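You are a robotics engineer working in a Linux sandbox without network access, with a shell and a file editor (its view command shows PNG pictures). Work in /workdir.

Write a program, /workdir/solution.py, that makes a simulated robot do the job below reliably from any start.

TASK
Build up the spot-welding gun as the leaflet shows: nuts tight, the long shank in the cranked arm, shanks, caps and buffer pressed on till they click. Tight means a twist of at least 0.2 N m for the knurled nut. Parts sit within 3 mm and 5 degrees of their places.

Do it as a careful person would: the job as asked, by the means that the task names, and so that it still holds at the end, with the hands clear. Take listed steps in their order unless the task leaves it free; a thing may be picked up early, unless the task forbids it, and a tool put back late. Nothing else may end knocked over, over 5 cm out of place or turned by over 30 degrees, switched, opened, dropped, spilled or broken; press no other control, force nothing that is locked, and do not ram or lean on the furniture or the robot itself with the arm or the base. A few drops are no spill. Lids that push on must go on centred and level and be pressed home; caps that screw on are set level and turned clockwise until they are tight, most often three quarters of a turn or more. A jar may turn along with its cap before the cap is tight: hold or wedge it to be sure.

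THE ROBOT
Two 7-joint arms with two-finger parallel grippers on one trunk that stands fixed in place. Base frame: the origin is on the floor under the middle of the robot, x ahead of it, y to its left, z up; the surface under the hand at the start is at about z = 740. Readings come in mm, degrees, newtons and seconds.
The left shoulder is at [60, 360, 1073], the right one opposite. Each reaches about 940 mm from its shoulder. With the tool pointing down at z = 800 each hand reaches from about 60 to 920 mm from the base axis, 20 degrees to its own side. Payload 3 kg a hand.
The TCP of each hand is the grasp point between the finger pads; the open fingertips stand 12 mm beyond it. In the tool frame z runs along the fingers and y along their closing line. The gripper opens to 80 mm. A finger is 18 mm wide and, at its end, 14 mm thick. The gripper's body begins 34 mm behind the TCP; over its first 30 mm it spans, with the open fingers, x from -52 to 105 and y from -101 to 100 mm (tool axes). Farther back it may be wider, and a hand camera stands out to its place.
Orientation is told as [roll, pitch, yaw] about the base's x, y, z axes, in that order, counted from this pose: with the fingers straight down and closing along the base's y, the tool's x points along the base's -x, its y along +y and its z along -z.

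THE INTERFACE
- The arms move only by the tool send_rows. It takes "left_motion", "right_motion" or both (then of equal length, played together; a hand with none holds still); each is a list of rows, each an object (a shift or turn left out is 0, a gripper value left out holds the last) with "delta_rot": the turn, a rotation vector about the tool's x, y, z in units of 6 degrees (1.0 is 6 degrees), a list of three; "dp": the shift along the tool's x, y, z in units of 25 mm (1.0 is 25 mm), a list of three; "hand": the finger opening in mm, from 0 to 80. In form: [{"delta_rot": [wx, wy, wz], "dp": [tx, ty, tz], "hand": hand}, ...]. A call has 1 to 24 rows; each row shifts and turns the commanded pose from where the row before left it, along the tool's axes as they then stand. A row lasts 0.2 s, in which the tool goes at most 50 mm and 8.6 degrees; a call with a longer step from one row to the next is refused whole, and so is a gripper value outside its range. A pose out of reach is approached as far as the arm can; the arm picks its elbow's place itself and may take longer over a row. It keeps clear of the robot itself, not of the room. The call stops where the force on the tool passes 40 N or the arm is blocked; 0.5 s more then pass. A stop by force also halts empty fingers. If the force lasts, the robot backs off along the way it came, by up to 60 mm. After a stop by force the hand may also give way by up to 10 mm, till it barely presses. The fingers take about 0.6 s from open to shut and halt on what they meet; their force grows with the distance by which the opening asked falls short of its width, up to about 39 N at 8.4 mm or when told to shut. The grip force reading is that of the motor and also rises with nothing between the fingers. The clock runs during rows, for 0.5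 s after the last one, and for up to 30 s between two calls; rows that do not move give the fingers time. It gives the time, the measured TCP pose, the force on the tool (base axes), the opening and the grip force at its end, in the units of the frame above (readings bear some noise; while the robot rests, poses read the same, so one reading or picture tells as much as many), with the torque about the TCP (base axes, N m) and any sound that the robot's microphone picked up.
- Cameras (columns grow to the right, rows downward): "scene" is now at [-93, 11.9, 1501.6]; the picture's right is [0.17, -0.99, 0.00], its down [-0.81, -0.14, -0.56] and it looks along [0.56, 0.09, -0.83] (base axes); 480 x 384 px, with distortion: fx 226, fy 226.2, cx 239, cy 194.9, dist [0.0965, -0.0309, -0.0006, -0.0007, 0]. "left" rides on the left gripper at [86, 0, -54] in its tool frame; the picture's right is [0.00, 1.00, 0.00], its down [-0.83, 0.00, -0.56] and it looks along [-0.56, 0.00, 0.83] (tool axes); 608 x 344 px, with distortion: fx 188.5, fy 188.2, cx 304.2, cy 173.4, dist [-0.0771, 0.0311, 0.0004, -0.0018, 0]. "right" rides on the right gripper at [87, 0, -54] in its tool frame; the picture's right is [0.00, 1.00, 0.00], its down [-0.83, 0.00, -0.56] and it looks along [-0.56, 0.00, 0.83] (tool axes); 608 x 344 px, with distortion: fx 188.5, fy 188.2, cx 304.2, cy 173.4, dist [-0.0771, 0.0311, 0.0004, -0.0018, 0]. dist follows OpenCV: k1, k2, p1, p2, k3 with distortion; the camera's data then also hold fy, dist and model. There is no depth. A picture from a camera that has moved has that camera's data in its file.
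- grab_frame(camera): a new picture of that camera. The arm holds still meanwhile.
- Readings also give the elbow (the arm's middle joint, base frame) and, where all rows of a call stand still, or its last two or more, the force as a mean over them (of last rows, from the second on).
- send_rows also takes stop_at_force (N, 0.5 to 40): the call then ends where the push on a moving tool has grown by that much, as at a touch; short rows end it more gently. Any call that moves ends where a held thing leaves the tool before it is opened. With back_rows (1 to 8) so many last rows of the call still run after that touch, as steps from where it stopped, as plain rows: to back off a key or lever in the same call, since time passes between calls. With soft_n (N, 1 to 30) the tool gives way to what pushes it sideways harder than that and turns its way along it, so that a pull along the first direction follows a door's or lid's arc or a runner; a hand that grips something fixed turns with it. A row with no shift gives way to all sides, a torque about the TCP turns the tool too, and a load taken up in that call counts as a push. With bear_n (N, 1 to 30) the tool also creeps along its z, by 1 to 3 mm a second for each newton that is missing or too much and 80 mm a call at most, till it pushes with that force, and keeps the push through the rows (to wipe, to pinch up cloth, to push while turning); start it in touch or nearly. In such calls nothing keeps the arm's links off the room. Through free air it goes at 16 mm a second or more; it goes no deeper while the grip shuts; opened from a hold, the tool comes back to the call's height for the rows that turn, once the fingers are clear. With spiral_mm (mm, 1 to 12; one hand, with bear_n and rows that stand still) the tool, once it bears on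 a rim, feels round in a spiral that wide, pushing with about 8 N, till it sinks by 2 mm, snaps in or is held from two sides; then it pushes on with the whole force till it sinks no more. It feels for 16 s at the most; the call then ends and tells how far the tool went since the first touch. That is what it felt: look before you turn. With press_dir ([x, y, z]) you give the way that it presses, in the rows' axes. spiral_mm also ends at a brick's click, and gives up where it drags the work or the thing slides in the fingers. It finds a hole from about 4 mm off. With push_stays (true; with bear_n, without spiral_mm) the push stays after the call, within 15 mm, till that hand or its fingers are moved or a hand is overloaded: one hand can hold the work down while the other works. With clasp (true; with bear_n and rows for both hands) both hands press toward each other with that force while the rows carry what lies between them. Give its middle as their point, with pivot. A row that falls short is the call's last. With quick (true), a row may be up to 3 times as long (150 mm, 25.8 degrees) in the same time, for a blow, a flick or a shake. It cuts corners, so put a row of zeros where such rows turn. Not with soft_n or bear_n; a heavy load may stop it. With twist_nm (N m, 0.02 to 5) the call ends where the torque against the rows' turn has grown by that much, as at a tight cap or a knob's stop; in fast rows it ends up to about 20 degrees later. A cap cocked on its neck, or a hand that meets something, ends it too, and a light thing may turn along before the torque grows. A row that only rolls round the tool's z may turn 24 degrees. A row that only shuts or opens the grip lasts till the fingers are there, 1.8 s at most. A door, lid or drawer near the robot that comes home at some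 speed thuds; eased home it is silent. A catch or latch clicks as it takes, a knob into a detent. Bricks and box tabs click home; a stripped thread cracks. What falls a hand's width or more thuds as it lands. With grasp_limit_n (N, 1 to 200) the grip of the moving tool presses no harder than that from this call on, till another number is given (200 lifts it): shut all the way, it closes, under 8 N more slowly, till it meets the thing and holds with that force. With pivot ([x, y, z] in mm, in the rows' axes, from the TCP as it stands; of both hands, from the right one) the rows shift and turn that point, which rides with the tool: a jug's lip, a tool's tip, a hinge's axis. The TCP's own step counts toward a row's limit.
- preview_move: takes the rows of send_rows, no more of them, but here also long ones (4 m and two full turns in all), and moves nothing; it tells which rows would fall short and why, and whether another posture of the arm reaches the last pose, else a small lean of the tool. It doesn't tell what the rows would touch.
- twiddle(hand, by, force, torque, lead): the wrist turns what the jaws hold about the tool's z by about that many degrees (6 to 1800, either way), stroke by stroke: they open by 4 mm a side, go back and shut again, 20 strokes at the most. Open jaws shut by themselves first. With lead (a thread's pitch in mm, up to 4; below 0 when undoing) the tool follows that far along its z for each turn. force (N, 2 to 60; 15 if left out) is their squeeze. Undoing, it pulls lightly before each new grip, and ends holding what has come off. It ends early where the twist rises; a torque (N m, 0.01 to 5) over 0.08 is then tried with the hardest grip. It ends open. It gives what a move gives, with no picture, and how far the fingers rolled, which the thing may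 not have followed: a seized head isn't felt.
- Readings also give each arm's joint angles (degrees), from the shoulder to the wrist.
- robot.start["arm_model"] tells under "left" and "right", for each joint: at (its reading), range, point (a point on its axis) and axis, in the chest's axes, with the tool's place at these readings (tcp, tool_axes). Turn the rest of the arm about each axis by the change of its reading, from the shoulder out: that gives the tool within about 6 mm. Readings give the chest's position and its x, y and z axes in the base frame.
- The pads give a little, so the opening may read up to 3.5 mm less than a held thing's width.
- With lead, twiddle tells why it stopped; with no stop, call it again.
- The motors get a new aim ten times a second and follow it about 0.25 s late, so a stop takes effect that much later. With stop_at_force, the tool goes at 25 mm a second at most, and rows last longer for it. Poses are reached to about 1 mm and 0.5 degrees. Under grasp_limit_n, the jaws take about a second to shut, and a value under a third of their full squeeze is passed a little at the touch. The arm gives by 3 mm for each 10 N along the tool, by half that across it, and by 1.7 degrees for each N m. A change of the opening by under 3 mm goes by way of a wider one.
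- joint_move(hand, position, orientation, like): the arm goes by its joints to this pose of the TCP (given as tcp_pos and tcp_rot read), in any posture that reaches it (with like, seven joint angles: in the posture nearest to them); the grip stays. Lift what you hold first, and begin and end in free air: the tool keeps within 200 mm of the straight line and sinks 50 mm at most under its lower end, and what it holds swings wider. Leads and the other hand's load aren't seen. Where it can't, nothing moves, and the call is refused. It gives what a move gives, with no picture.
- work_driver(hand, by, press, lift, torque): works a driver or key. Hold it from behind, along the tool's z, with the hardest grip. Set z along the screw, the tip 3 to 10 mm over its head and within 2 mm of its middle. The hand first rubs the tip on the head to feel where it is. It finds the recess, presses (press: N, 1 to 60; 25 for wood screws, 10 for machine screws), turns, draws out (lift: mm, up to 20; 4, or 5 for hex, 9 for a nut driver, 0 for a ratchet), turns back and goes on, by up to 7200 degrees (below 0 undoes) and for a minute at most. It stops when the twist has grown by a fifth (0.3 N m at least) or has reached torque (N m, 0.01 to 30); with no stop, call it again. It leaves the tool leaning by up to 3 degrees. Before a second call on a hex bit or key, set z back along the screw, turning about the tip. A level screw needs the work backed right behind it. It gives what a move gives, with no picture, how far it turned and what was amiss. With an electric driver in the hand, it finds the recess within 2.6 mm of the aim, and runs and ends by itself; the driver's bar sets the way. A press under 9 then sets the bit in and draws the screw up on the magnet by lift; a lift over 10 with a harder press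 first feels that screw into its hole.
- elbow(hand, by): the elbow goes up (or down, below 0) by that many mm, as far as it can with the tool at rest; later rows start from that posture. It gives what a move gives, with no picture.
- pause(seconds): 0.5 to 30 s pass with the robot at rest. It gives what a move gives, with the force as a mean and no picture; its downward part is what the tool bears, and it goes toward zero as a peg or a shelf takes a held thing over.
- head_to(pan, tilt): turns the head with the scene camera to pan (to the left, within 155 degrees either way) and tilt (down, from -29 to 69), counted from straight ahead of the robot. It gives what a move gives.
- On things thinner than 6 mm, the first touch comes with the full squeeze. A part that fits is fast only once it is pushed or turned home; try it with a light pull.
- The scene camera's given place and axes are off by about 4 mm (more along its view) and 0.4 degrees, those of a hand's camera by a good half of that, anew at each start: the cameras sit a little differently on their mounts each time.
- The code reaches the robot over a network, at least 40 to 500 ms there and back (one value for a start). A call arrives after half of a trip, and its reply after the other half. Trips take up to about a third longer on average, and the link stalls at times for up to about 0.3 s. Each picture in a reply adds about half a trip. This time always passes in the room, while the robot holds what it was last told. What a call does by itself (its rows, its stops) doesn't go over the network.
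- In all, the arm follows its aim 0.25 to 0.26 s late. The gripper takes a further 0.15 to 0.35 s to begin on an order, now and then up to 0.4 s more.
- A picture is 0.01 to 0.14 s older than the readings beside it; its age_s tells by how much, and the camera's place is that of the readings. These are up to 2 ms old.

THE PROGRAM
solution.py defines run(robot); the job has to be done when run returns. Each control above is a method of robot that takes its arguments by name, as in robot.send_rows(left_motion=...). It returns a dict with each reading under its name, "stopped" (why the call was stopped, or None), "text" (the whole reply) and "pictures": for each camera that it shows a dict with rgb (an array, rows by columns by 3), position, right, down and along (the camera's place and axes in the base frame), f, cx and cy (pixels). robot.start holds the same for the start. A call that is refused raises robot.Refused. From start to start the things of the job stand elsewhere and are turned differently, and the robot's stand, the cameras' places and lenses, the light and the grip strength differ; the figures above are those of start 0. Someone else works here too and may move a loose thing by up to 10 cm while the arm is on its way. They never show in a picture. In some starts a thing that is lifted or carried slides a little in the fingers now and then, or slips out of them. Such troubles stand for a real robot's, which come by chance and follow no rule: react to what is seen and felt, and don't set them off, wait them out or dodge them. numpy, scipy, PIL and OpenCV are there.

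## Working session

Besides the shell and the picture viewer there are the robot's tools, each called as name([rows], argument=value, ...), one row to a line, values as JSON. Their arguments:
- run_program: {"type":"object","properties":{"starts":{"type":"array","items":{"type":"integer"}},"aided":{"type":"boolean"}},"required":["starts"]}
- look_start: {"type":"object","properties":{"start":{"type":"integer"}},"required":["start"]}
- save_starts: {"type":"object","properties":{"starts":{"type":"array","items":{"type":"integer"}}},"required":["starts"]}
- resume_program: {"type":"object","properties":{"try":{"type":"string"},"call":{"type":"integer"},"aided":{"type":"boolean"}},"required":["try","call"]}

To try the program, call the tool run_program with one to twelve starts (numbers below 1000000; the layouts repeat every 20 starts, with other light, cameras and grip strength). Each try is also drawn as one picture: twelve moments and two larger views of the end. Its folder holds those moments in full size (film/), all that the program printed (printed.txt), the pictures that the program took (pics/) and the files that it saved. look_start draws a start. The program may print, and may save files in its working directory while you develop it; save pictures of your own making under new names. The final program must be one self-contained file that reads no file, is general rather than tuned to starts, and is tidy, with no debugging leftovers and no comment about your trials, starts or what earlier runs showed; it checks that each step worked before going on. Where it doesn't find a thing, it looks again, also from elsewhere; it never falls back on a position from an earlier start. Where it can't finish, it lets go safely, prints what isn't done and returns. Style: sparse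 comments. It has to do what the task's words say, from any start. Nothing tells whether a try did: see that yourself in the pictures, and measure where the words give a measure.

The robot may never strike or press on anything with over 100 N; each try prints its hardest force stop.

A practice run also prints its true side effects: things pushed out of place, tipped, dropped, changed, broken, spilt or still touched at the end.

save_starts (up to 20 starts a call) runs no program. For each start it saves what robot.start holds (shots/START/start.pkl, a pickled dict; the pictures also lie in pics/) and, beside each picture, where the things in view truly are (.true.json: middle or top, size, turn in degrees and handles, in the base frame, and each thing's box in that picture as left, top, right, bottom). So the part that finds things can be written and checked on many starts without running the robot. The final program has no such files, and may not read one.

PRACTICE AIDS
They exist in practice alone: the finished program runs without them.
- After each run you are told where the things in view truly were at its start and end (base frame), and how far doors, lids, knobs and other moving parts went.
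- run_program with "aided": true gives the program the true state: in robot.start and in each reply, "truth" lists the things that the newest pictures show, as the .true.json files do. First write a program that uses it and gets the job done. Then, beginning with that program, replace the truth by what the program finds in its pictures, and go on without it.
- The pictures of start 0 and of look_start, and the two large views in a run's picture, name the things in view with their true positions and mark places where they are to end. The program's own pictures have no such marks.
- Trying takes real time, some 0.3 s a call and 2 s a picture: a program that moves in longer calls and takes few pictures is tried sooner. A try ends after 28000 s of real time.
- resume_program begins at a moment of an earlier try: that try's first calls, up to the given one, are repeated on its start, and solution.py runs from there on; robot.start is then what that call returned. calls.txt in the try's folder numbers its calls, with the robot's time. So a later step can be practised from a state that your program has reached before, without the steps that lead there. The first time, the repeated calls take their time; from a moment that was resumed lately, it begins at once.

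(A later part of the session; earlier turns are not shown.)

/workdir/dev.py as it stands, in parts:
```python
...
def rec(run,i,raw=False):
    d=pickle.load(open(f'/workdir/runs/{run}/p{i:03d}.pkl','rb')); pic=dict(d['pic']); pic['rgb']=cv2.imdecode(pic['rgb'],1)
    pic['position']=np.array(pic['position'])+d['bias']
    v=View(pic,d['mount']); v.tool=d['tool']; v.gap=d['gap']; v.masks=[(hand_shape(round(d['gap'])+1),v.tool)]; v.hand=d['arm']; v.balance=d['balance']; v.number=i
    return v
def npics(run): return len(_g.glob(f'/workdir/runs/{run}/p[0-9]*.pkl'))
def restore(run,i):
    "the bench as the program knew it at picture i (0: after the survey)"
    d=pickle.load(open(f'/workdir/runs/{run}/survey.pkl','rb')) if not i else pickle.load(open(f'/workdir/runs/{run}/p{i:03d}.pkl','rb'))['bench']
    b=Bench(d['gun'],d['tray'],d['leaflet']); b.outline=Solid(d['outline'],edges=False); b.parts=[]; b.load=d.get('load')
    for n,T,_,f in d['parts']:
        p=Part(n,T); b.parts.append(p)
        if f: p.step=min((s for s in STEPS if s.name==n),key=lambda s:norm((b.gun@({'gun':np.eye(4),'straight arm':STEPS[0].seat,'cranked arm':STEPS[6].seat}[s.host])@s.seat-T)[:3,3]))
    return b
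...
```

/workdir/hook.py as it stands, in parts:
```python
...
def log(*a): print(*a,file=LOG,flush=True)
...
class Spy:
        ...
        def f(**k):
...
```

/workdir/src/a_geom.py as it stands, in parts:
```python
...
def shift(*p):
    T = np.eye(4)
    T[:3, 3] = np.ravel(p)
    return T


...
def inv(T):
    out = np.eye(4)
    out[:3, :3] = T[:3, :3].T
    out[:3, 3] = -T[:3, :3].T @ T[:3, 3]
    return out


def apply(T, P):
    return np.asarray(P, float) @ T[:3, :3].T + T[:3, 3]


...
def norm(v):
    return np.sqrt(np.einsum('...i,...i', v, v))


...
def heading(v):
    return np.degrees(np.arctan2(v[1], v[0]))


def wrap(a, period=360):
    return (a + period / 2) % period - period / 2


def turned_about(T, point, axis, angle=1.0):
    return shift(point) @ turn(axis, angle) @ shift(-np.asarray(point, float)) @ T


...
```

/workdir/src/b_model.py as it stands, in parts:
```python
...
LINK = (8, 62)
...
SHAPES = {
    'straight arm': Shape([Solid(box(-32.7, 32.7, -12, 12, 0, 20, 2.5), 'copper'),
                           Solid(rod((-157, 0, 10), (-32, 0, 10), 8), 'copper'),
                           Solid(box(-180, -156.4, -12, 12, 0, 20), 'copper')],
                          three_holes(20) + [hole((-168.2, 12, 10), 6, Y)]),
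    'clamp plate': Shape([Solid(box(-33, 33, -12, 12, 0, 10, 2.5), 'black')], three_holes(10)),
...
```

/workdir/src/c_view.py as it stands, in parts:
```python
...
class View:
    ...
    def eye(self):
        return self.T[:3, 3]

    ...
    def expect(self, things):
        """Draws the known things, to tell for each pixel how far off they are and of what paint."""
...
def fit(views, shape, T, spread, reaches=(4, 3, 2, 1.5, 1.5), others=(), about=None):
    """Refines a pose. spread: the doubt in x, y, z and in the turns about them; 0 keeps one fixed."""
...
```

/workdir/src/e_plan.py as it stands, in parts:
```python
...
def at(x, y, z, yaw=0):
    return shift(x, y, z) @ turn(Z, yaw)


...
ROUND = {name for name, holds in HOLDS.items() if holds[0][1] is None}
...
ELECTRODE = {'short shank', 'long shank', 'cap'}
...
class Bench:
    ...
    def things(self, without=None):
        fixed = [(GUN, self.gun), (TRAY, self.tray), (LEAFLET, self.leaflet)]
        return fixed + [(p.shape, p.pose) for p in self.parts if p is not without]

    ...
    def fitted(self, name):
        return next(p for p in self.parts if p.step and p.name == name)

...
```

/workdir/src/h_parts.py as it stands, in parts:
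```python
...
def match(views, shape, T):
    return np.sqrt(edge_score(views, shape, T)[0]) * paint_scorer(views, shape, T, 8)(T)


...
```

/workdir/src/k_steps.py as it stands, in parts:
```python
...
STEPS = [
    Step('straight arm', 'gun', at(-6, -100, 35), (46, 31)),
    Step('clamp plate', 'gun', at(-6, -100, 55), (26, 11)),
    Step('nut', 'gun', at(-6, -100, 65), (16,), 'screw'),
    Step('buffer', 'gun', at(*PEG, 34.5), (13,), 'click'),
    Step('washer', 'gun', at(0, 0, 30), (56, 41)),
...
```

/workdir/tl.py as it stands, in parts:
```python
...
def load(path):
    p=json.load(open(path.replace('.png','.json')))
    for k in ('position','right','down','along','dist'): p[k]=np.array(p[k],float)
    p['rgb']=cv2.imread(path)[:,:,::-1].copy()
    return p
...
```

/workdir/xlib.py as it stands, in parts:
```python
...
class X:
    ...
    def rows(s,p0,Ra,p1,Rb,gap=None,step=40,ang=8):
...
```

```bash
cd /workdir && export OMP_NUM_THREADS=1 PYTHONPATH=.:$PYTHONPATH && python - <<'E'
from dev import *
run='019_start64'
d=pickle.load(open(f'runs/{run}/p{npics(run):03d}.pkl','rb'))
for t in d['truth']: print({k:v for k,v in t.items() if k not in('box',)})
E
```

```text
{'name': 'straight copper arm', 'centre': [396.0, 170.0, 785.0], 'size': [214.0, 24.0, 20.0], 'yaw': -90.0, 'tilt': 0, 'foot_top_z': [775.0, 795.0]}
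{'name': 'black clamp plate', 'centre': [396.0, 96.0, 800.0], 'size': [66.0, 24.0, 10.0], 'yaw': 90.0, 'tilt': 0, 'foot_top_z': [795.0, 805.0]}
{'name': 'thrust washer', 'centre': [496.0, 90.0, 772.0], 'size': [34.0, 32.0, 5.0], 'yaw': -53.0, 'tilt': 0, 'foot_top_z': [770.0, 775.0]}
{'name': 'cranked moving arm', 'centre': [525.0, 173.0, 795.0], 'size': [208.0, 94.0, 40.0], 'yaw': -91.0, 'tilt': 0, 'foot_top_z': [775.0, 815.0]}
{'name': 'large pivot bush', 'centre': [496.0, 90.0, 788.0], 'size': [30.0, 29.0, 24.0], 'yaw': 153.0, 'tilt': 0, 'foot_top_z': [776.0, 800.0]}
{'name': 'spacer sleeve', 'centre': [496.0, 26.0, 785.0], 'size': [20.0, 20.0, 30.0], 'yaw': 3.0, 'tilt': 0, 'foot_top_z': [770.0, 800.0]}
{'name': 'green side plate', 'centre': [496.0, 58.0, 805.0], 'size': [96.0, 32.0, 10.0], 'yaw': 90.0, 'tilt': 0, 'foot_top_z': [800.0, 810.0]}
{'name': 'small link bush', 'centre': [558.0, 83.0, 793.0], 'size': [20.0, 19.0, 14.0], 'yaw': -3.0, 'tilt': 0, 'foot_top_z': [786.0, 800.0]}
{'name': 'link pin', 'centre': [558.0, 82.0, 793.0], 'size': [18.0, 18.0, 38.0], 'yaw': 57.0, 'tilt': 0, 'foot_top_z': [774.0, 812.0]}
{'name': 'braided copper shunt', 'centre': [486.0, 100.0, 802.0], 'size': [121.0, 109.0, 19.0], 'yaw': -90.0, 'tilt': 0, 'foot_top_z': [792.0, 812.0]}
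{'name': 'knurled nut', 'centre': [496.0, 26.0, 818.0], 'size': [26.0, 25.0, 15.0], 'yaw': 117.0, 'tilt': 0, 'foot_top_z': [810.0, 825.0]}
{'name': 'knurled nut', 'centre': [529.0, 150.0, 807.0], 'size': [26.0, 25.0, 15.0], 'yaw': 53.0, 'tilt': 0, 'foot_top_z': [800.0, 815.0]}
{'name': 'knurled nut', 'centre': [442.0, 52.0, 807.0], 'size': [26.0, 25.0, 15.0], 'yaw': 77.0, 'tilt': 0, 'foot_top_z': [800.0, 815.0]}
{'name': 'knurled nut', 'centre': [396.0, 96.0, 812.0], 'size': [26.0, 25.0, 15.0], 'yaw': 139.0, 'tilt': 0, 'foot_top_z': [805.0, 820.0]}
{'name': 'knurled nut', 'centre': [496.0, 90.0, 818.0], 'size': [26.0, 25.0, 15.0], 'yaw': 82.0, 'tilt': 0, 'foot_top_z': [810.0, 825.0]}
{'name': 'rubber buffer', 'centre': [563.0, 134.0, 784.0], 'size': [18.0, 18.0, 19.0], 'yaw': 36.0, 'tilt': 0, 'foot_top_z': [775.0, 794.0]}
```

View /workdir/runs/019_start64/film.png

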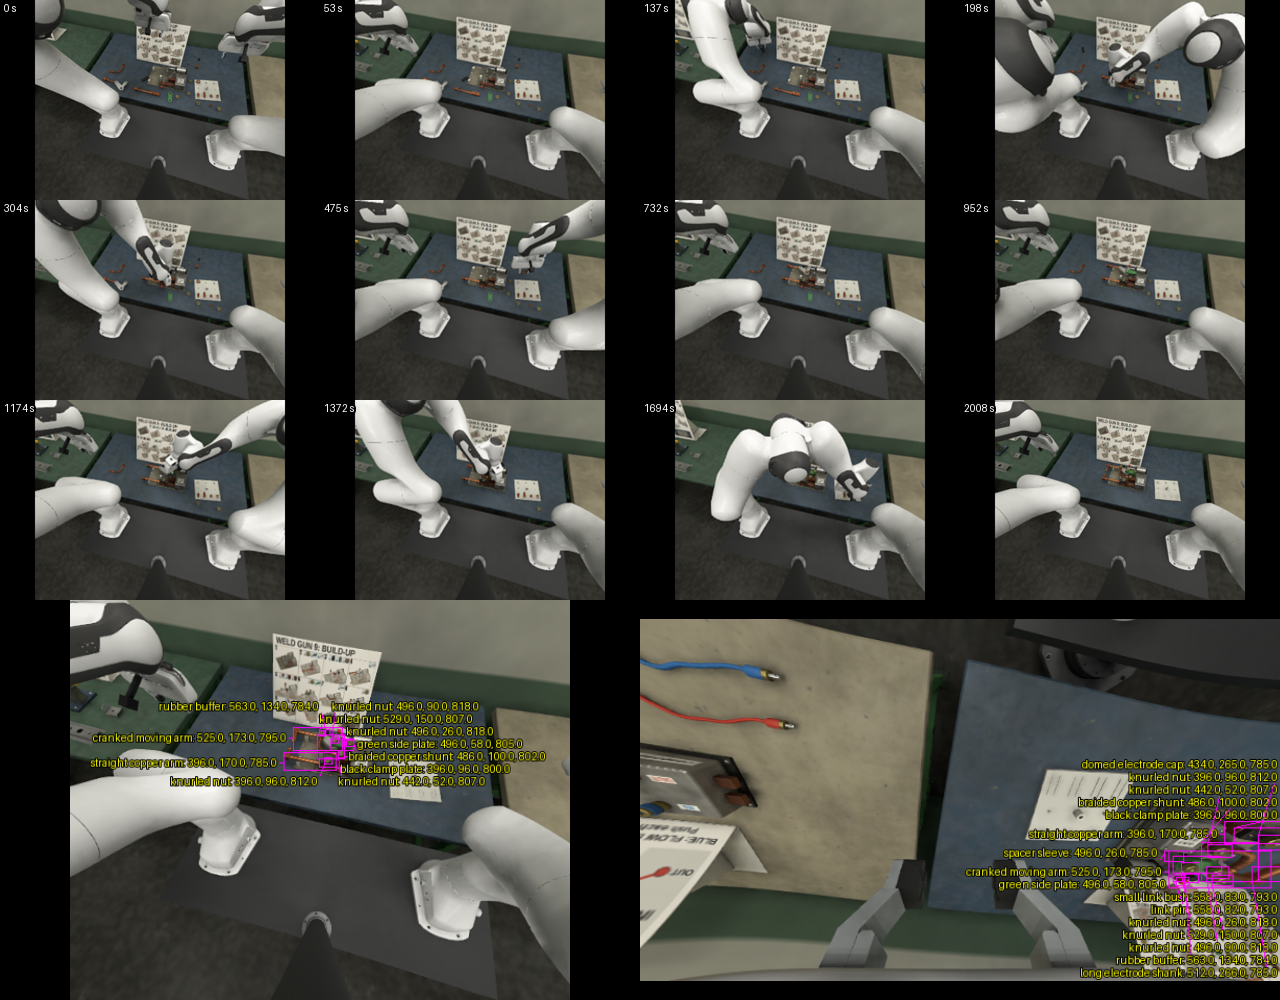

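```bash
cd /workdir && export OMP_NUM_THREADS=1 PYTHONPATH=.:$PYTHONPATH && cat > endpose.py <<'E'
"python endpose.py RUNPREFIX : last truth of each part against its nominal seat (aided runs)"
from dev import *
import glob
for r in sorted(glob.glob(f'runs/{sys.argv[1]}*')):
    run=r.split('/')[-1]; n=npics(run); b=restore(run,n); rows=[]
    T=[pickle.load(open(f'{r}/p{i:03d}.pkl','rb'))['truth'] for i in range(n,max(n-14,0),-1)]
    for k,s in enumerate(STEPS):
        seat=b.gun@{'gun':np.eye(4),'straight arm':STEPS[0].seat,'cranked arm':STEPS[6].seat}[s.host]@s.seat
        P=apply(seat,SHAPES[s.name].points); loc=SHAPES[s.name].points; c=apply(seat,(loc.min(0)+loc.max(0))/2)
        for t in T:
            ts=[x for x in t if 'centre' in x and all(w in x['name'].split() for w in s.name.split()) and norm(x['centre']-c)<15]
            if ts: break
        if not ts: rows.append(f'{k}:?'); continue
        d=b.gun[:3,:3].T@(ts[0]['centre']-c); tilt=ts[0]['tilt']-(90 if s.name in ELECTRODE else 0)
        yaw=0 if s.name in ROUND else wrap(ts[0]['yaw']-heading(seat[:3,0]),180)
        if norm(d)>1.7 or abs(tilt)>1 or abs(yaw)>1.5: rows.append('%d %s %s t%d y%.0f'%(k,s.name,d.round(1),tilt,yaw))
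    print(run,'; '.join(rows))
E
python endpose.py 019; cat /tmp/y4_*.txt
```

```text
019_start64 8 small bush [-2.2 -0.2  1.3] t0 y0; 9 pin [-1.2 -0.2  1.5] t0 y0; 15 nut [-1.6  0.6  0.8] t0 y0; 16:?; 17:?; 18:?; 19:?
019_start65 7 large bush [-0.  -0.1  2. ] t0 y0; 8 small bush [-0.1 -0.1  2. ] t0 y0; 9 pin [-0.1 -0.1  2.2] t0 y0; 11 nut [-0.  -0.1  1.7] t0 y0; 12 nut [-0.  -0.   1.7] t0 y0; 16:?; 17:?; 18:?; 19:?
019_start66 16:?; 17:?; 18:?; 19:?
019_start67 8 small bush [1.6 0.1 1. ] t1 y0; 9 pin [1.6 0.1 1.2] t2 y0; 16 short shank [ 0.1  1.4 -1. ] t4 y0; 17:?; 18 cap [ 0.1  1.3 -2. ] t4 y0; 19:?
019_start68 8 small bush [0.9 0.2 0.6] t4 y0; 9 pin [0.9 0.2 1.8] t6 y0; 17:?; 18:?; 19:?
019_start69 0 straight arm [ 0.3 -1.8  0.2] t0 y1; 16 short shank [-0.2 -2.3  0.2] t0 y0; 17:?; 18:?; 19:?
019_start70 0 straight arm [-1.3 -1.2 -0.3] t0 y1; 15 nut [-1.5 -1.2  0.2] t0 y0; 16 short shank [-1.8 -1.5 -0.3] t0 y0; 17:?; 18:?; 19:?
019_start71 1:?; 2:?; 3:?; 4:?; 5:?; 6:?; 7:?; 8:?; 9:?; 10:?; 11:?; 12:?; 13:?; 14:?; 15:?; 16:?; 17:?; 18:?; 19:?
019_start72 6 cranked arm [-0.6 -1.7  0. ] t0 y0; 15 nut [-1.  -1.8  0.5] t0 y0; 16:?; 17:?; 18:?; 19:?
019_start73 0 straight arm [-1.4 -1.1  0.1] t0 y0; 8 small bush [-2.2 -0.1  1.1] t0 y0; 9 pin [-1.2 -0.1  1.3] t0 y0; 15 nut [-1.7 -0.1  0.6] t0 y0; 16 short shank [-1.9 -1.6  0.1] t0 y0; 17:?; 18:?; 19:?
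019_start74 8 small bush [-1.9  0.8  0.9] t0 y0; 9 pin [-1.9  0.8  1.1] t0 y0; 16:?; 17:?; 18:?; 19:?
019_start75 9 pin [-0.7 -0.6  1.5] t0 y0; 16:?; 17:?; 18:?; 19:?
015_start21 missing [] changed [] 49s
015_start23 missing [] changed [] 46s
015_start25 missing [] changed [] 50s
015_start29 missing [] changed [] 44s
015_start33 missing [] changed [] 45s
015_start39 missing [] changed [] 45s
016_start24 missing [] changed [] 43s
015_start22 missing [] changed [] 50s
015_start24 missing [] changed [] 49s
015_start27 missing [] changed [] 52s
015_start30 missing [] changed [] 49s
015_start38 missing [] changed [('sleeve', array([378.,   7., 755.]), np.float64(1.0))] 43s
016_start23 missing [] changed [] 41s
016_start30 missing [] changed [] 48s
```

```bash
cd /workdir && export OMP_NUM_THREADS=1 PYTHONPATH=.:$PYTHONPATH && cat tp.py; python lg.py 019_start68 19,20 | cut -c1-200; python - <<'E'
from dev import *
import glob
for r in sorted(glob.glob('runs/01[79]_*')):
    run=r.split('/')[-1]; out=[]; last=None
    for i in range(1,npics(run)+1):
        d=pickle.load(open(f'{r}/p{i:03d}.pkl','rb'))
        if not d['bench'] or not any(n=='pin' and f for n,_,_,f in d['bench']['parts']): continue
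        t=[x for x in d['truth'] if x['name']=='link pin']
        if t:
            s=(t[0]['tilt'],int(t[0]['centre'][2]))
            if s!=last: out.append('%d:t%d/z%d'%(i,*s)); last=s
    print(run,npics(run),' '.join(out))
E
```

```text
"truth over time: python tp.py RUN word,word [from to]"
import pickle,sys,glob,numpy as np
run=sys.argv[1]; last=None; steps={}
for l in open(f'runs/{run}/log.txt'):
    if l.startswith('STEP'): st=l.split()[1]
    if '] pic ' in l: steps[int(l.split()[2])]=locals().get('st')
for f in sorted(glob.glob(f'runs/{run}/p[0-9]*.pkl')):
    i=int(f[-7:-4]); T=pickle.load(open(f,'rb'))['truth']
    if sys.argv[3:] and not int(sys.argv[3])<=i<=int(sys.argv[4]): continue
    o=[(w,np.round(t['centre'],1).tolist(),round(t.get('yaw',0),1),round(t.get('tilt',0))) for w in sys.argv[2].split(',') for t in T if 'centre' in t and w in t['name']]
    if o!=last and o: print(i,'s',steps.get(i),*o)
    last=o or last
STEP 19 cap t2541.4 pic165
 choose 1.1 fit L0/0 y-6 cap [510.7 -199.3 756.4] t89 0s
  approach p166 q0.71 off [0.7 -0.3 0.0] -1.2 
  take gap 15.0/16.0 q0.63 
  register p168 host [-0.1 0.4 35.0] -1.3  <T[-1.0 -0.2 -0.4] t0 y0>
  hold p168 0.82/0.63 [0.0 0.0 0.0] [0.0 0.0 0.0] 
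  push calls 15 at [-0.5 1.4 0.5] drop 0 misses  [] pitch 0
  register p169 host [-0.3 0.6 35.0] -1.7  <T[-1.6 -0.3 -0.4] t0 y1>
  true [-0.8 -0.8 1.9]
  register p170 host [0.4 0.4 35.0] -0.9  <T[-0.4 0.1 -0.4] t0 y-0>
  pinch 4:76.2 ^1.5* ['snap']
  fast ['snap']
  register p171 host [-0.1 0.0 35.0] -0.6  <T[0.5 -0.7 -0.4] t0 y-0>
  swing calls 2
STEP 20 check
 !seen [172, 173] h-1.0 q0.56  <T[0.3 -0.5 1.8] t6>
END calls 1436 pics 173 sim 2630.8 real 3879 cpu 251 MB 270

017_start40 174 89:t0/z792 104:t0/z793 105:t0/z792 109:t0/z793 115:t5/z793 120:t2/z793 124:t3/z793 125:t4/z793 133:t8/z794 134:t0/z793 145:t6/z794 146:t1/z793 157:t0/z793
017_start41 221 177:t0/z792 195:t0/z793 199:t0/z792 200:t0/z793 217:t9/z794 218:t2/z793 220:t0/z793
017_start42 189 90:t1/z792 97:t0/z792 109:t0/z793 110:t0/z792 160:t7/z797 161:t16/z797 171:t9/z798 173:t17/z797 177:t17/z799 178:t16/z797
017_start43 139 
017_start44 122 71:t0/z792 86:t1/z792 91:t0/z793 102:t2/z793 106:t3/z793 107:t2/z793 114:t5/z793 115:t11/z794 116:t9/z794 117:t0/z793
017_start45 153 
017_start46 266 68:t0/z792 97:t0/z793 101:t0/z792 102:t0/z793 103:t2/z793 111:t6/z794 112:t0/z793 119:t1/z793 120:t9/z794 121:t11/z795 123:t15/z795 124:t13/z796 128:t14/z796 155:t13/z796 159:t14/z796
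017_start47 159 75:t1/z792 78:t0/z792 95:t0/z793 104:t0/z792 106:t0/z793 117:t3/z793 120:t0/z793
017_start48 252 95:t1/z792 102:t0/z792 116:t1/z792 120:t0/z792 124:t1/z792 125:t0/z792 126:t2/z793 127:t3/z793 135:t10/z795 136:t0/z792 143:t9/z795 144:t16/z796 145:t5/z793
017_start49 177 75:t1/z792 82:t0/z792
017_start50 439 85:t1/z792 92:t0/z792 108:t1/z792 113:t0/z792 117:t1/z792 119:t8/z793 123:t4/z793 132:t10/z795 133:t0/z793 141:t7/z794 142:t9/z795 148:t12/z795 149:t3/z793 202:t7/z794 229:t9/z794 256:t7/z793 283:t9/z794 310:t7/z794 429:t11/z795 430:t4/z793 437:t0/z792
017_start51 250 87:t0/z792 109:t0/z793 113:t0/z792 114:t0/z793 115:t2/z793 116:t5/z794 126:t8/z794 127:t7/z794 135:t9/z794 136:t7/z794 137:t0/z793 148:t15/z796 149:t0/z793
019_start64 127 80:t1/z792 95:t0/z792 106:t0/z793 114:t6/z794 121:t9/z794 123:t10/z795 124:t0/z793
019_start65 169 120:t0/z792 140:t0/z793 145:t0/z792 146:t0/z793 154:t8/z794 161:t9/z794 163:t14/z795 164:t15/z796 165:t0/z793
019_start66 137 81:t0/z792 112:t0/z793 116:t0/z792 118:t0/z793 132:t7/z794 133:t8/z794 135:t0/z793
019_start67 166 111:t0/z792 131:t0/z793 146:t0/z792 152:t0/z793 153:t0/z792 155:t0/z793 162:t2/z793
019_start68 173 112:t1/z792 119:t0/z792 143:t0/z793 147:t0/z792 149:t0/z793 161:t4/z793 169:t8/z794 171:t6/z794
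019_start69 134 74:t0/z792 97:t0/z793 98:t1/z792 102:t0/z793 108:t1/z793 109:t2/z793 122:t0/z793
019_start70 142 79:t1/z792 86:t0/z792 107:t0/z793 111:t0/z792 112:t0/z793 113:t2/z793 126:t0/z793 136:t13/z795 137:t11/z795 138:t0/z793
019_start71 69 
019_start72 131 77:t1/z792 94:t0/z793 95:t0/z792 99:t0/z793 103:t0/z792 105:t5/z793 117:t0/z793 124:t9/z794 127:t0/z793
019_start73 128 74:t0/z792 95:t0/z793 99:t1/z793 100:t0/z792 101:t1/z793 113:t3/z793 119:t8/z794 123:t11/z794 124:t11/z795 125:t12/z795 126:t0/z793
019_start74 124 66:t1/z792 81:t0/z793 82:t0/z792 93:t0/z793 97:t0/z792 99:t0/z793 111:t4/z793 118:t9/z794 120:t15/z796 122:t0/z793
019_start75 141 76:t0/z792 100:t0/z793 101:t0/z792 110:t0/z793 115:t0/z792 116:t0/z793 136:t6/z794 138:t8/z794 139:t0/z793
```

```bash
cd /workdir && export OMP_NUM_THREADS=1 PYTHONPATH=.:$PYTHONPATH && cat > y5.py <<'E'
from dev import *
import glob
def pinfit(views,seat):
    shape=SHAPES['pin']; head=seat@shift(0,0,33); out=[]
    for a in (0,8,-8):
        T=turned_about(seat,apply(seat,8*Z),seat[:3,1],a)@shift(0,0,1+abs(a)/8)
        T=fit(views,shape,T,(1.5,1.5,1.5,5,5,0),(4,3,2,1.5,1.5),about=T@shift(0,0,33))
        out.append((match(views,shape,T),T))
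    return max(out,key=lambda o:o[0])
for r in sorted(glob.glob('runs/01[79]_*')):
    run=r.split('/')[-1]; L=open(r+'/log.txt').read()
    groups=[[int(x) for x in m.split(',')] for m in re.findall(r'seen \[([\d, ]+)\]',L[L.index('STEP 20'):])] if 'STEP 20' in L else []
    n=npics(run)
    for i in range(max(n-25,1),n+1):
        d=pickle.load(open(f'{r}/p{i:03d}.pkl','rb')); t=[x for x in d['truth'] if x['name']=='link pin']
        if t and t[0]['tilt']>3 and run[:3]=='019' and norm(rec(run,i).eye-t[0]['centre'])<200: groups.append([i])
    for g in groups:
        b=restore(run,g[-1]); pin=b.fitted('pin'); views=[rec(run,i).expect(b.things(pin)) for i in g]
        seat=b.gun@at(*LINK,32.8); q,T=pinfit(views,seat); off=inv(seat)@T
        t=[x for x in pickle.load(open(f'{r}/p{g[-1]:03d}.pkl','rb'))['truth'] if x['name']=='link pin']
        print(run,g,'q%.2f'%q,'head',apply(off,33*Z)-33*Z,'axis',np.degrees(off[:2,2]),'true tilt',t and t[0]['tilt'],'d%d'%norm(views[0].eye-pin.centre))
E
timeout 550 python y5.py; for r in runs/019*; do python lg.py ${r#runs/} 19,20 | grep -A8 "fast" | grep "register\|swing" | tail -4 | cut -c1-75 | tr '\n' ';'; echo; done
```

```text
017_start41 [218, 219] q0.80 head [ 0.65 -0.28  0.98] axis [1.61 0.93] true tilt 2 d134
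017_start41 [220, 221] q0.81 head [ 0.18 -0.21  1.04] axis [-1.83  2.08] true tilt 0 d129
017_start44 [119, 120] q0.81 head [-0.02 -0.09  0.85] axis [-0.38  2.7 ] true tilt 0 d135
017_start44 [121, 122] q0.83 head [0.01 0.19 1.02] axis [-2.19  2.08] true tilt 0 d133
019_start64 [126, 127] q0.79 head [-0.83 -0.16  0.89] axis [-0.15  2.97] true tilt 0 d128
019_start65 [166, 167] q0.77 head [-0.4  -0.24  1.92] axis [-0.6   1.45] true tilt 0 d130
019_start65 [168, 169] q0.79 head [-0.2  -0.45  1.63] axis [-2.14  2.46] true tilt 0 d129
019_start65 [162] q0.00 head [0. 0. 1.] axis [0. 0.] true tilt 9 d158
019_start65 [163] q0.00 head [0. 0. 1.] axis [0. 0.] true tilt 14 d159
019_start65 [164] q0.35 head [ 3.62 -2.51  0.5 ] axis [ 7.01 -0.29] true tilt 15 d202
019_start66 [136, 137] q0.83 head [ 0.34 -0.02  0.84] axis [-2.45  1.93] true tilt 0 d131
019_start68 [172, 173] q0.78 head [ 2.67 -0.29  0.76] axis [4.85 0.59] true tilt 6 d130
019_start68 [172] q0.87 head [ 2.42 -0.53  1.37] axis [6.73 0.04] true tilt 6 d130
019_start68 [173] q0.74 head [ 2.49 -0.34  0.48] axis [ 0.22 -0.87] true tilt 6 d132
019_start69 [133, 134] q0.81 head [-0.45  0.2   0.86] axis [-0.67  1.84] true tilt 0 d128
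019_start70 [139, 140] q0.78 head [-0.61  0.22  1.02] axis [-1.69  1.66] true tilt 0 d134
019_start70 [141, 142] q0.76 head [-0.74  0.01  1.45] axis [-1.09  1.02] true tilt 0 d134
019_start72 [128, 129] q0.81 head [-0.61 -0.05  1.59] axis [-3.18  1.45] true tilt 0 d133
019_start72 [130, 131] q0.80 head [-0.31 -0.12  0.95] axis [-3.44  0.8 ] true tilt 0 d132
019_start73 [127, 128] q0.86 head [-0.2   0.56  0.57] axis [-1.63  1.57] true tilt 0 d128
019_start74 [123, 124] q0.84 head [-0.56  0.08  0.89] axis [-2.56  1.26] true tilt 0 d130
019_start74 [119] q0.00 head [0. 0. 1.] axis [0. 0.] true tilt 9 d156
019_start74 [120] q0.00 head [0. 0. 1.] axis [0. 0.] true tilt 15 d158
019_start74 [121] q0.40 head [ 4.21 -2.7   0.75] axis [ 8.63 -0.82] true tilt 15 d202
019_start75 [140, 141] q0.76 head [-0.24  0.15  1.38] axis [-1.06  1.64] true tilt 0 d134
019_start75 [137] q0.00 head [0. 0. 1.] axis [0. 0.] true tilt 6 d124
  register p123 host [-1.5 0.7 35.0] -2.3  <T[-0.3 -0.0 0.3] t0 y0>;  register p124 host [-1.8 0.5 35.0] -0.7  <T[-0.8 -0.2 0.3] t0 y-0>;  register p125 host [-1.5 -0.1 35.0] -0.6  <T[-0.1 0.1 0.3] t0 y-0>;  swing calls 24;
  register p164 host [-0.3 0.1 35.0] -2.3  <T[-0.6 -0.9 1.0] t0 y0>;  register p165 host [-0.9 0.0 35.0] -0.3  <T[-0.7 -0.5 1.0] t0 y0>;  swing calls 12;
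  register p134 host [-0.6 -0.1 35.0] -1.3  <T[0.4 -0.8 -0.7] t0 y0>;  register p135 host [-0.5 -0.2 35.0] -0.5  <T[-0.3 -0.1 -0.7] t0 y-0>;  swing calls 14;

  register p171 host [-0.1 0.0 35.0] -0.6  <T[0.5 -0.7 -0.4] t0 y-0>;  swing calls 2;
  register p132 host [-1.3 0.0 35.0] -0.2  <T[-1.0 -1.5 0.2] t0 y0>;  swing calls 3;
  register p137 host [-0.2 -0.2 35.0] -1.7  <T[-0.3 0.7 -0.3] t0 y-0>;  register p138 host [-0.6 -0.2 35.0] 0.3  <T[-0.4 0.4 -0.3] t0 y-0>;  swing calls 12;

  register p126 host [-0.4 -0.2 35.0] -1.3  <T[-1.4 -0.2 0.0] t0 y0>;  register p127 host [-0.8 -0.3 35.0] 0.2  <T[-1.2 -0.2 0.0] t0 y-0>;  swing calls 15;
  register p125 host [-0.6 0.6 35.0] -2.3  <T[0.0 1.0 0.1] t0 y-1>;  register p126 host [-1.2 0.4 35.0] -0.3  <T[0.2 0.3 0.1] t0 y0>;  swing calls 13;
  register p121 host [-0.3 -0.1 35.0] -2.2  <T[0.9 0.8 -0.1] t0 y0>;  register p122 host [-0.8 -0.4 35.0] -0.1  <T[1.2 0.3 -0.1] t0 y0>;  swing calls 15;
  register p138 host [-1.5 0.5 35.0] -1.8  <T[-0.5 -0.7 0.3] t0 y-0>;  register p139 host [-1.3 0.7 35.0] 0.0  <T[-1.2 -0.5 0.3] t0 y0>;  swing calls 17;
```

```bash
cd /workdir && for r in runs/01[579]_*; do echo -n "${r#runs/} "; python lg.py ${r#runs/} 16,18 | grep register | cut -c16-75 | sed 's/host//; s/<T//; s/ t0//; s/>//' | awk 'NR==1||NR==2||NR==4' | tr '\n' ';'; echo; done | grep "\["; cat /tmp/y4_*.txt | grep -v "missing \[\] changed \[\]"; cat /tmp/y4_*.txt | wc -l; python - <<'E'
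import json
t=json.load(open('/workdir/shots/0/pics/'+[f for f in __import__('os').listdir('/workdir/shots/0/pics') if f.endswith('true.json') and 'scene' in f][0]))
for x in (t['things'] if isinstance(t,dict) else t): print({k:v for k,v in x.items() if k!='box'})
print([k for k in t] if isinstance(t,dict) else '')
E
```

```text
015_start24   [-6.6 -99.6 35.0] -0.2  [-1.6 -0.1 0.4] y0;  [-6.9 -99.5 35.0] -0.1  [-1.7 -0.3 0.4] y0;
015_start25   [-6.7 -99.9 35.0] 0.3  [-0.6 0.3 -0.3] y-0;  [-6.6 -99.7 35.0] 0.3  [-0.8 0.3 -0.3] y-0;
015_start30   [-6.6 -99.9 35.0] -0.1  [-0.8 0.4 0.1] y0;  [-6.7 -99.7 35.0] -0.1  [-1.0 0.2 0.1] y0;
015_start33   [-6.6 -99.4 35.0] 0.2  [0.0 -0.3 0.2] y-0;  [-6.5 -99.2 35.0] 0.3  [-0.1 -0.1 0.2] y-0;
015_start39   [-6.6 -100.0 35.0] 0.1  [0.5 -0.2 -0.2] y-0;  [-6.7 -100.1 35.0] 0.0  [0.5 -0.3 -0.2] y0;
017_start40   [-6.1 -100.0 35.0] 0.0  [-0.8 0.4 0.2] y-0;  [-6.6 -100.0 35.0] 0.0  [-0.8 -0.1 0.2] y-0;
017_start41   [-6.4 -100.0 35.0] -0.0  [0.2 -0.2 -0.1] y0;  [-6.5 -100.0 35.0] -0.0  [0.2 -0.4 -0.1] y0;
017_start44   [-6.2 -100.0 35.0] 0.0  [0.1 -0.5 0.7] y0;  [-6.3 -100.0 35.0] 0.0  [0.1 -0.5 0.7] y0;
017_start46   [-6.3 -100.0 35.0] -0.0  [-0.5 0.9 -0.2] y0;  [-6.4 -100.0 35.0] -0.0  [-0.5 0.9 -0.2] y0;
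017_start47   [-6.8 -100.0 35.0] 0.0  [0.4 -0.6 0.5] y0;  [-7.1 -100.3 35.0] 0.6  [1.5 -0.9 0.5] y-1;  [-7.2 -100.5 35.0] 0.5  [0.6 -1.1 0.5] y-0;
017_start48   [-6.6 -100.0 35.0] -0.0  [-0.0 -1.6 -0.5] y0;  [-6.7 -100.0 35.0] -0.0  [-0.0 -1.7 -0.5] y0;
017_start50   [-6.5 -100.0 35.0] 0.0  [0.2 -0.1 -0.2] y0;  [-7.0 -99.9 35.0] -0.0  [0.0 -0.5 -0.2] y0;  [-7.1 -100.2 35.0] -0.2  [0.2 -0.7 -0.2] y0;
017_start51   [-6.8 -100.0 35.0] 0.0  [0.4 0.6 0.1] y0;  [-6.6 -100.0 35.0] 0.0  [0.4 0.8 0.1] y0;  [-5.8 -99.7 35.0] 0.1  [0.2 1.6 0.1] y-0;
019_start64   [-6.6 -99.8 35.0] -0.1  [-0.8 0.5 0.3] y0;  [-6.0 -99.6 35.0] 0.2  [-0.5 1.2 0.3] y-0;  [-6.3 -99.9 35.0] 0.2  [-0.4 0.8 0.3] y-0;
019_start65   [-6.9 -99.7 35.0] -0.4  [-1.1 -0.7 1.0] y0;  [-7.3 -99.8 35.0] -0.1  [-0.7 -1.2 1.0] y0;  [-7.4 -100.0 35.0] -0.1  [0.6 -1.3 1.0] y0;
019_start66   [-6.6 -99.8 35.0] -0.1  [-0.2 -0.4 -0.7] y0;  [-6.6 -99.9 35.0] 0.1  [0.1 -0.4 -0.7] y-0;
019_start67   [-6.6 -99.9 35.0] 0.0  [-0.1 -1.2 -0.0] y0;  [-6.6 -99.9 35.0] 0.1  [-0.1 -1.2 -0.0] y0;  [-7.4 -100.2 35.0] 0.4  [0.6 -2.0 -0.0] y-0;
019_start68   [-6.8 -99.9 35.0] -0.2  [-0.1 -0.6 -0.4] y0;  [-7.0 -99.8 35.0] -0.1  [-0.1 -0.7 -0.4] y0;  [-7.7 -100.3 35.0] 0.7  [0.3 -1.4 -0.4] y0;
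019_start69   [-6.6 -99.7 35.0] 0.5  [-1.4 -0.9 0.2] y1;  [-7.0 -99.7 35.0] 0.6  [-1.3 -1.3 0.2] y0;  [-5.6 -99.8 35.0] 0.9  [-0.9 0.1 0.2] y0;
019_start70   [-7.0 -99.5 35.0] -0.1  [-0.7 0.3 -0.3] y0;  [-7.4 -99.8 35.0] 0.4  [0.2 -0.1 -0.3] y-0;  [-7.8 -99.8 35.0] 0.4  [0.2 -0.5 -0.3] y-0;
019_start72   [-6.5 -99.7 35.0] 0.0  [-1.1 0.2 0.0] y0;  [-6.7 -99.6 35.0] 0.1  [-1.1 0.0 0.0] y-0;
019_start73   [-6.8 -99.7 35.0] 0.2  [-0.3 0.6 0.1] y-0;  [-6.7 -99.5 35.0] 0.3  [-0.2 0.8 0.1] y-0;  [-5.7 -99.7 35.0] 0.6  [-0.7 1.7 0.1] y-1;
019_start74   [-6.9 -99.8 35.0] -0.3  [0.2 0.2 -0.1] y0;  [-7.3 -99.8 35.0] -0.3  [0.2 -0.1 -0.1] y0;
019_start75   [-6.3 -100.0 35.0] 0.5  [0.0 -0.4 0.3] y-0;  [-7.1 -100.2 35.0] 0.3  [0.0 -1.2 0.3] y-0;  [-7.2 -100.3 35.0] 0.3  [0.1 -1.3 0.3] y-0;
015_start38 missing [] changed [('sleeve', array([378.,   7., 755.]), np.float64(1.0))] 43s
017_start42 missing ['sleeve'] changed [] 55s
18
{'name': 'straight copper arm', 'centre': [257.0, 215.0, 750.0], 'size': [214.0, 24.0, 20.0], 'yaw': -83.0, 'tilt': 0, 'foot_top_z': [740.0, 760.0]}
{'name': 'black clamp plate', 'centre': [352.0, 302.0, 745.0], 'size': [66.0, 24.0, 10.0], 'yaw': -92.0, 'tilt': 0, 'foot_top_z': [740.0, 750.0]}
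{'name': 'thrust washer', 'centre': [599.0, -163.0, 757.0], 'size': [34.0, 32.0, 5.0], 'yaw': -87.0, 'tilt': 0, 'foot_top_z': [755.0, 760.0]}
{'name': 'cranked moving arm', 'centre': [482.0, 562.0, 760.0], 'size': [208.0, 94.0, 40.0], 'yaw': -139.0, 'tilt': 0, 'foot_top_z': [740.0, 780.0]}
{'name': 'large pivot bush', 'centre': [502.0, -93.0, 752.0], 'size': [30.0, 29.0, 24.0], 'yaw': -97.0, 'tilt': 0, 'foot_top_z': [740.0, 764.0]}
{'name': 'spacer sleeve', 'centre': [337.0, -248.0, 755.0], 'size': [20.0, 20.0, 30.0], 'yaw': -38.0, 'tilt': 0, 'foot_top_z': [740.0, 770.0]}
{'name': 'green side plate', 'centre': [331.0, 111.0, 745.0], 'size': [96.0, 32.0, 10.0], 'yaw': -83.0, 'tilt': 0, 'foot_top_z': [740.0, 750.0]}
{'name': 'small link bush', 'centre': [601.0, -211.0, 755.0], 'size': [20.0, 19.0, 14.0], 'yaw': 175.0, 'tilt': 0, 'foot_top_z': [748.0, 762.0]}
{'name': 'link pin', 'centre': [274.0, -68.0, 759.0], 'size': [18.0, 18.0, 38.0], 'yaw': 153.0, 'tilt': 0, 'foot_top_z': [740.0, 778.0]}
{'name': 'braided copper shunt', 'centre': [485.0, 353.0, 747.0], 'size': [121.0, 109.0, 19.0], 'yaw': 166.0, 'tilt': 0, 'foot_top_z': [737.0, 757.0]}
{'name': 'knurled nut', 'centre': [248.0, 62.0, 747.0], 'size': [26.0, 25.0, 15.0], 'yaw': 168.0, 'tilt': 0, 'foot_top_z': [740.0, 755.0]}
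{'name': 'knurled nut', 'centre': [275.0, -273.0, 747.0], 'size': [26.0, 25.0, 15.0], 'yaw': 76.0, 'tilt': 0, 'foot_top_z': [740.0, 755.0]}
{'name': 'knurled nut', 'centre': [268.0, -182.0, 747.0], 'size': [26.0, 25.0, 15.0], 'yaw': 166.0, 'tilt': 0, 'foot_top_z': [740.0, 755.0]}
{'name': 'knurled nut', 'centre': [373.0, -184.0, 747.0], 'size': [26.0, 25.0, 15.0], 'yaw': 78.0, 'tilt': 0, 'foot_top_z': [740.0, 755.0]}
{'name': 'knurled nut', 'centre': [331.0, 12.0, 747.0], 'size': [26.0, 25.0, 15.0], 'yaw': 138.0, 'tilt': 0, 'foot_top_z': [740.0, 755.0]}
{'name': 'rubber buffer', 'centre': [395.0, -393.0, 749.0], 'size': [18.0, 18.0, 19.0], 'yaw': 71.0, 'tilt': 0, 'foot_top_z': [740.0, 759.0]}
['time_s', 'things']
```

```bash
cd /workdir && for r in runs/019*; do echo "${r#runs/}"; python lg.py ${r#runs/} 16,17,18,19 | grep "STEP\|pinch\|reseat\|push\|true" | sed "s/'//g; s/misses  //; s/drop 0 //; s/calls [0-9]* //; s/ pitch.*//; s/ t[0-9.]* pic.*//; s/STEP /#/" | tr '\n' ';' | sed 's/  */ /g' | cut -c1-1300; echo; done
```

```text
019_start64
#16 short shank; push at [-1.0 0.3 0.4] []; pinch 4:46.2* [snap];#17 long shank; push at [0.5 0.6 -0.1] [snap]; true [-0.9 14.5 27.2];#18 cap; push at [0.0 0.1 3.2] []; pinch 4:61.8 ^1.2 6:61.4 9:61.2 12:60.0* [snap, pop]; !reseat short shank 4:15.3 15:15.3 [snap, pop, snap];#19 cap; push at [0.5 1.0 0.4] []; true [-0.9 0.2 2.4]; pinch 4:74.5 ^1.5 6:74.5 9:74.2 12:73.1* [snap, pop]; !reseat long shank 4:15.3 15:15.1 [snap, pop, snap];

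019_start65
#16 short shank; push at [-0.1 0.3 1.8] []; pinch 4:47.3 6:45.7* [snap];#17 long shank; !push at [0.8 0.7 -1.5] misses [-0.2 0.0] [snap]; true [-0.8 15.2 28.1];#18 cap; push at [-0.9 0.6 2.3] []; pinch 4:61.4 ^1.2 6:61.4 9:61.3 12:59.7* [snap];#19 cap; push at [-0.5 1.4 0.2] []; true [-1.2 -0.5 3.1]; pinch 4:74.5 ^1.5 6:74.3 9:74.2 12:73.1* [snap, pop]; !reseat long shank 4:15.4 15:14.9 [snap, pop]; pinch 4:73.6 ^1.5 6:73.4 9:73.1 12:73.0 15:73.3 18:73.3 [snap, pop]; !reseat long shank 4:15.4 15:15.3 [snap, pop, snap];

019_start66
#16 short shank; push at [0.1 0.3 1.2] [snap];#17 long shank; push at [-0.2 0.3 -1.8] [snap]; true [-0.8 16.3 25.6];#18 cap; push at [-0.1 0.2 3.9] []; pinch 4:61.7 ^1.2 6:61.2 9:61.1 12:60.3* [snap];#19 cap; push at [-0.5 0.1 -0.9] []; true [0.3 -0.5 3.1]; pinch 4:77.8 ^1.5 6:74.3 9:74.3 12:73.8* [snap];

019_start67
#16 short shank; push at [-0.5 0.6 0.4] [snap];#17 long shank; push at [0.3 1.0 0.4] [snap]; true [-1.2 15.9 27.8];#18 cap; push at [0.5 0.3 3.2] []; pinch 4:62.0 ^1.2 6:61.3 9:61.3 12:60.0* [snap, pop]; !reseat short shank 4:15.7 15:14.8 [snap, pop]; pinch 4:61.0 ^1.2 6:60.9 9:60.2 12:60.1 15:59.9 18:59.9 [snap, pop];

019_start68
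#16 short shank; push at [-0.2 0.5 1.5] [snap];#17 long shank; push at [0.0 0.9 -0.6] [snap]; true [-1.2 14.7 30.0];#18 cap; push at [0.2 0.7 4.2] []; pinch 4:60.9 ^1.2 6:61.6 9:61.6 12:60.2* [snap, pop]; !reseat short shank 4:15.6 15:14.8 [snap, pop]; pinch 4:61.3* [snap, pop, snap];#19 cap; push at [-0.5 1.4 0.5] []; true [-0.8 -0.8 1.9]; pinch 4:76.2 ^1.5* [snap];

019_start69
#16 short shank; push at [0.6 -0.1 1.8] [snap];#17 long shank; push at [0.3 0.5 -0.6] [snap]; true [-1.0 15.6 25.9];#18 cap; push at [-0.4 0.2 2.5] []; pinch 4:61.0 ^1.2 6:61.0 9:61.0 12:60.4* [snap, pop]; !reseat short shank 4:15.5 15:15.6 [snap, pop]; pinch 4:62.0 ^1.2 6:60.7 9:60.1 12:60.2 15:60.0 18:60.0 [snap, pop]; !reseat short shank 4:15.6 15:15.0 [snap, pop, snap];#19 cap; push at [-0.7 0.6 -2.1] []; true [-0.8 -0.4 1.4]; pinch 4:77.8* [snap];

019_start70
#16 short shank; push at [-0.7 0.9 0.8] []; pinch 4:46.0* [snap];#17 long shank; push at [0.2 0.1 -1.3] [snap]; true [-0.8 13.7 25.1];#18 cap; push at [0.1 -0.4 2.7] []; pinch 4:64.7* [snap, pop]; !reseat short shank 4:15.8 15:15.1 [snap, pop]; pinch 4:63.3* [snap, pop, snap];#19 cap; push at [-0.7 0.5 -1.6] []; true [-0.8 -0.8 0.5]; pinch 4:74.7 ^1.5 6:73.2* [snap, pop]; !reseat long shank 4:15.7 15:15.2 [snap, pop]; pinch 4:74.0 ^1.5 6:73.7 9:73.6 12:73.5 15:73.4 18:73.1 [snap, pop]; !reseat long shank 4:15.4 15:15.1 [snap, pop, snap];

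019_start71

019_start72
#16 short shank; push at [0.1 0.3 1.5] [snap];#17 long shank; push at [0.1 0.2 -1.1] [snap]; true [-1.1 15.0 24.9];#18 cap; push at [-0.8 -0.3 2.6] []; pinch 4:61.1* [snap];#19 cap; push at [-0.8 -0.3 -4.0] []; true [-0.4 -0.8 1.3]; pinch 4:75.8 ^1.5* [snap, pop]; !reseat long shank 4:15.6* 15:14.9 [snap, pop, snap];

019_start73
#16 short shank; push at [0.0 -0.1 -0.4] [snap];#17 long shank; push at [0.2 0.2 0.4] [snap]; true [-0.8 13.3 25.5];#18 cap; push at [-0.7 0.3 0.8] []; pinch 4:61.4 ^1.2 6:61.4 9:61.1 12:60.0* [snap, pop]; !reseat short shank 4:15.6 15:15.0 [snap, pop]; pinch 4:61.7 ^1.2 6:60.5 9:60.4 12:60.0 15:59.9 18:59.9 [snap, pop]; !reseat short shank 4:15.7 15:15.6 [snap, pop]; pinch 4:60.7 ^1.2 6:60.4 9:60.1 12:59.8 15:59.7 18:59.7 [snap, pop]; !reseat long shank 4:15.6* 15:15.0 [snap, pop, pop, snap]; pinch 4:62.2 ^1.2 6:60.5 9:60.4 12:60.3 15:60.4 18:60.3 [snap, pop, pop, snap]; !reseat short shank 4:15.7 15:15.2 [snap, pop, pop, snap, snap];#19 cap; push at [0.1 0.6 4.0] []; true [-0.6 0.2 4.4]; pinch 4:74.3 ^1.5 6:74.3 9:73.9 12:73.1* [snap, pop]; !reseat long shank 4:15.6 15:15.1 [snap, pop, snap];

019_start74
#16 short shank; push at [-0.2 0.8 1.2] [snap];#17 long shank; push at [0.2 0.5 -1.0] [snap]; true [1.7 15.0 28.7];#18 cap; push at [-0.0 0.4 2.4] []; pinch 4:61.6 ^1.2 6:61.4* [snap, pop, snap];#19 cap; push at [-0.1 0.5 0.5] []; true [-0.2 -0.3 2.3]; pinch 4:74.3 ^1.5 6:73.1* [snap, pop]; !reseat long shank 4:15.5 15:14.9 [snap, pop]; pinch 4:75.0 ^1.5 6:73.5 9:73.2 12:73.1 15:73.1 18:73.1 [snap, pop]; !reseat long shank 4:15.3 15:14.8 [snap, pop, snap];

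019_start75
#16 short shank; push at [0.4 0.2 0.3] []; pinch 4:46.2* [snap];#17 long shank; push at [0.2 -0.4 -0.8] [snap]; true [-0.6 13.6 24.5];#18 cap; push at [-0.4 0.1 2.1] []; pinch 4:61.6 ^1.2 6:60.1* [snap];#19 cap; push at [0.5 0.6 -5.4] []; true [-1.0 0.5 1.8]; pinch 4:74.6 ^1.5 6:74.2 9:74.1 12:73.2* [snap];
```

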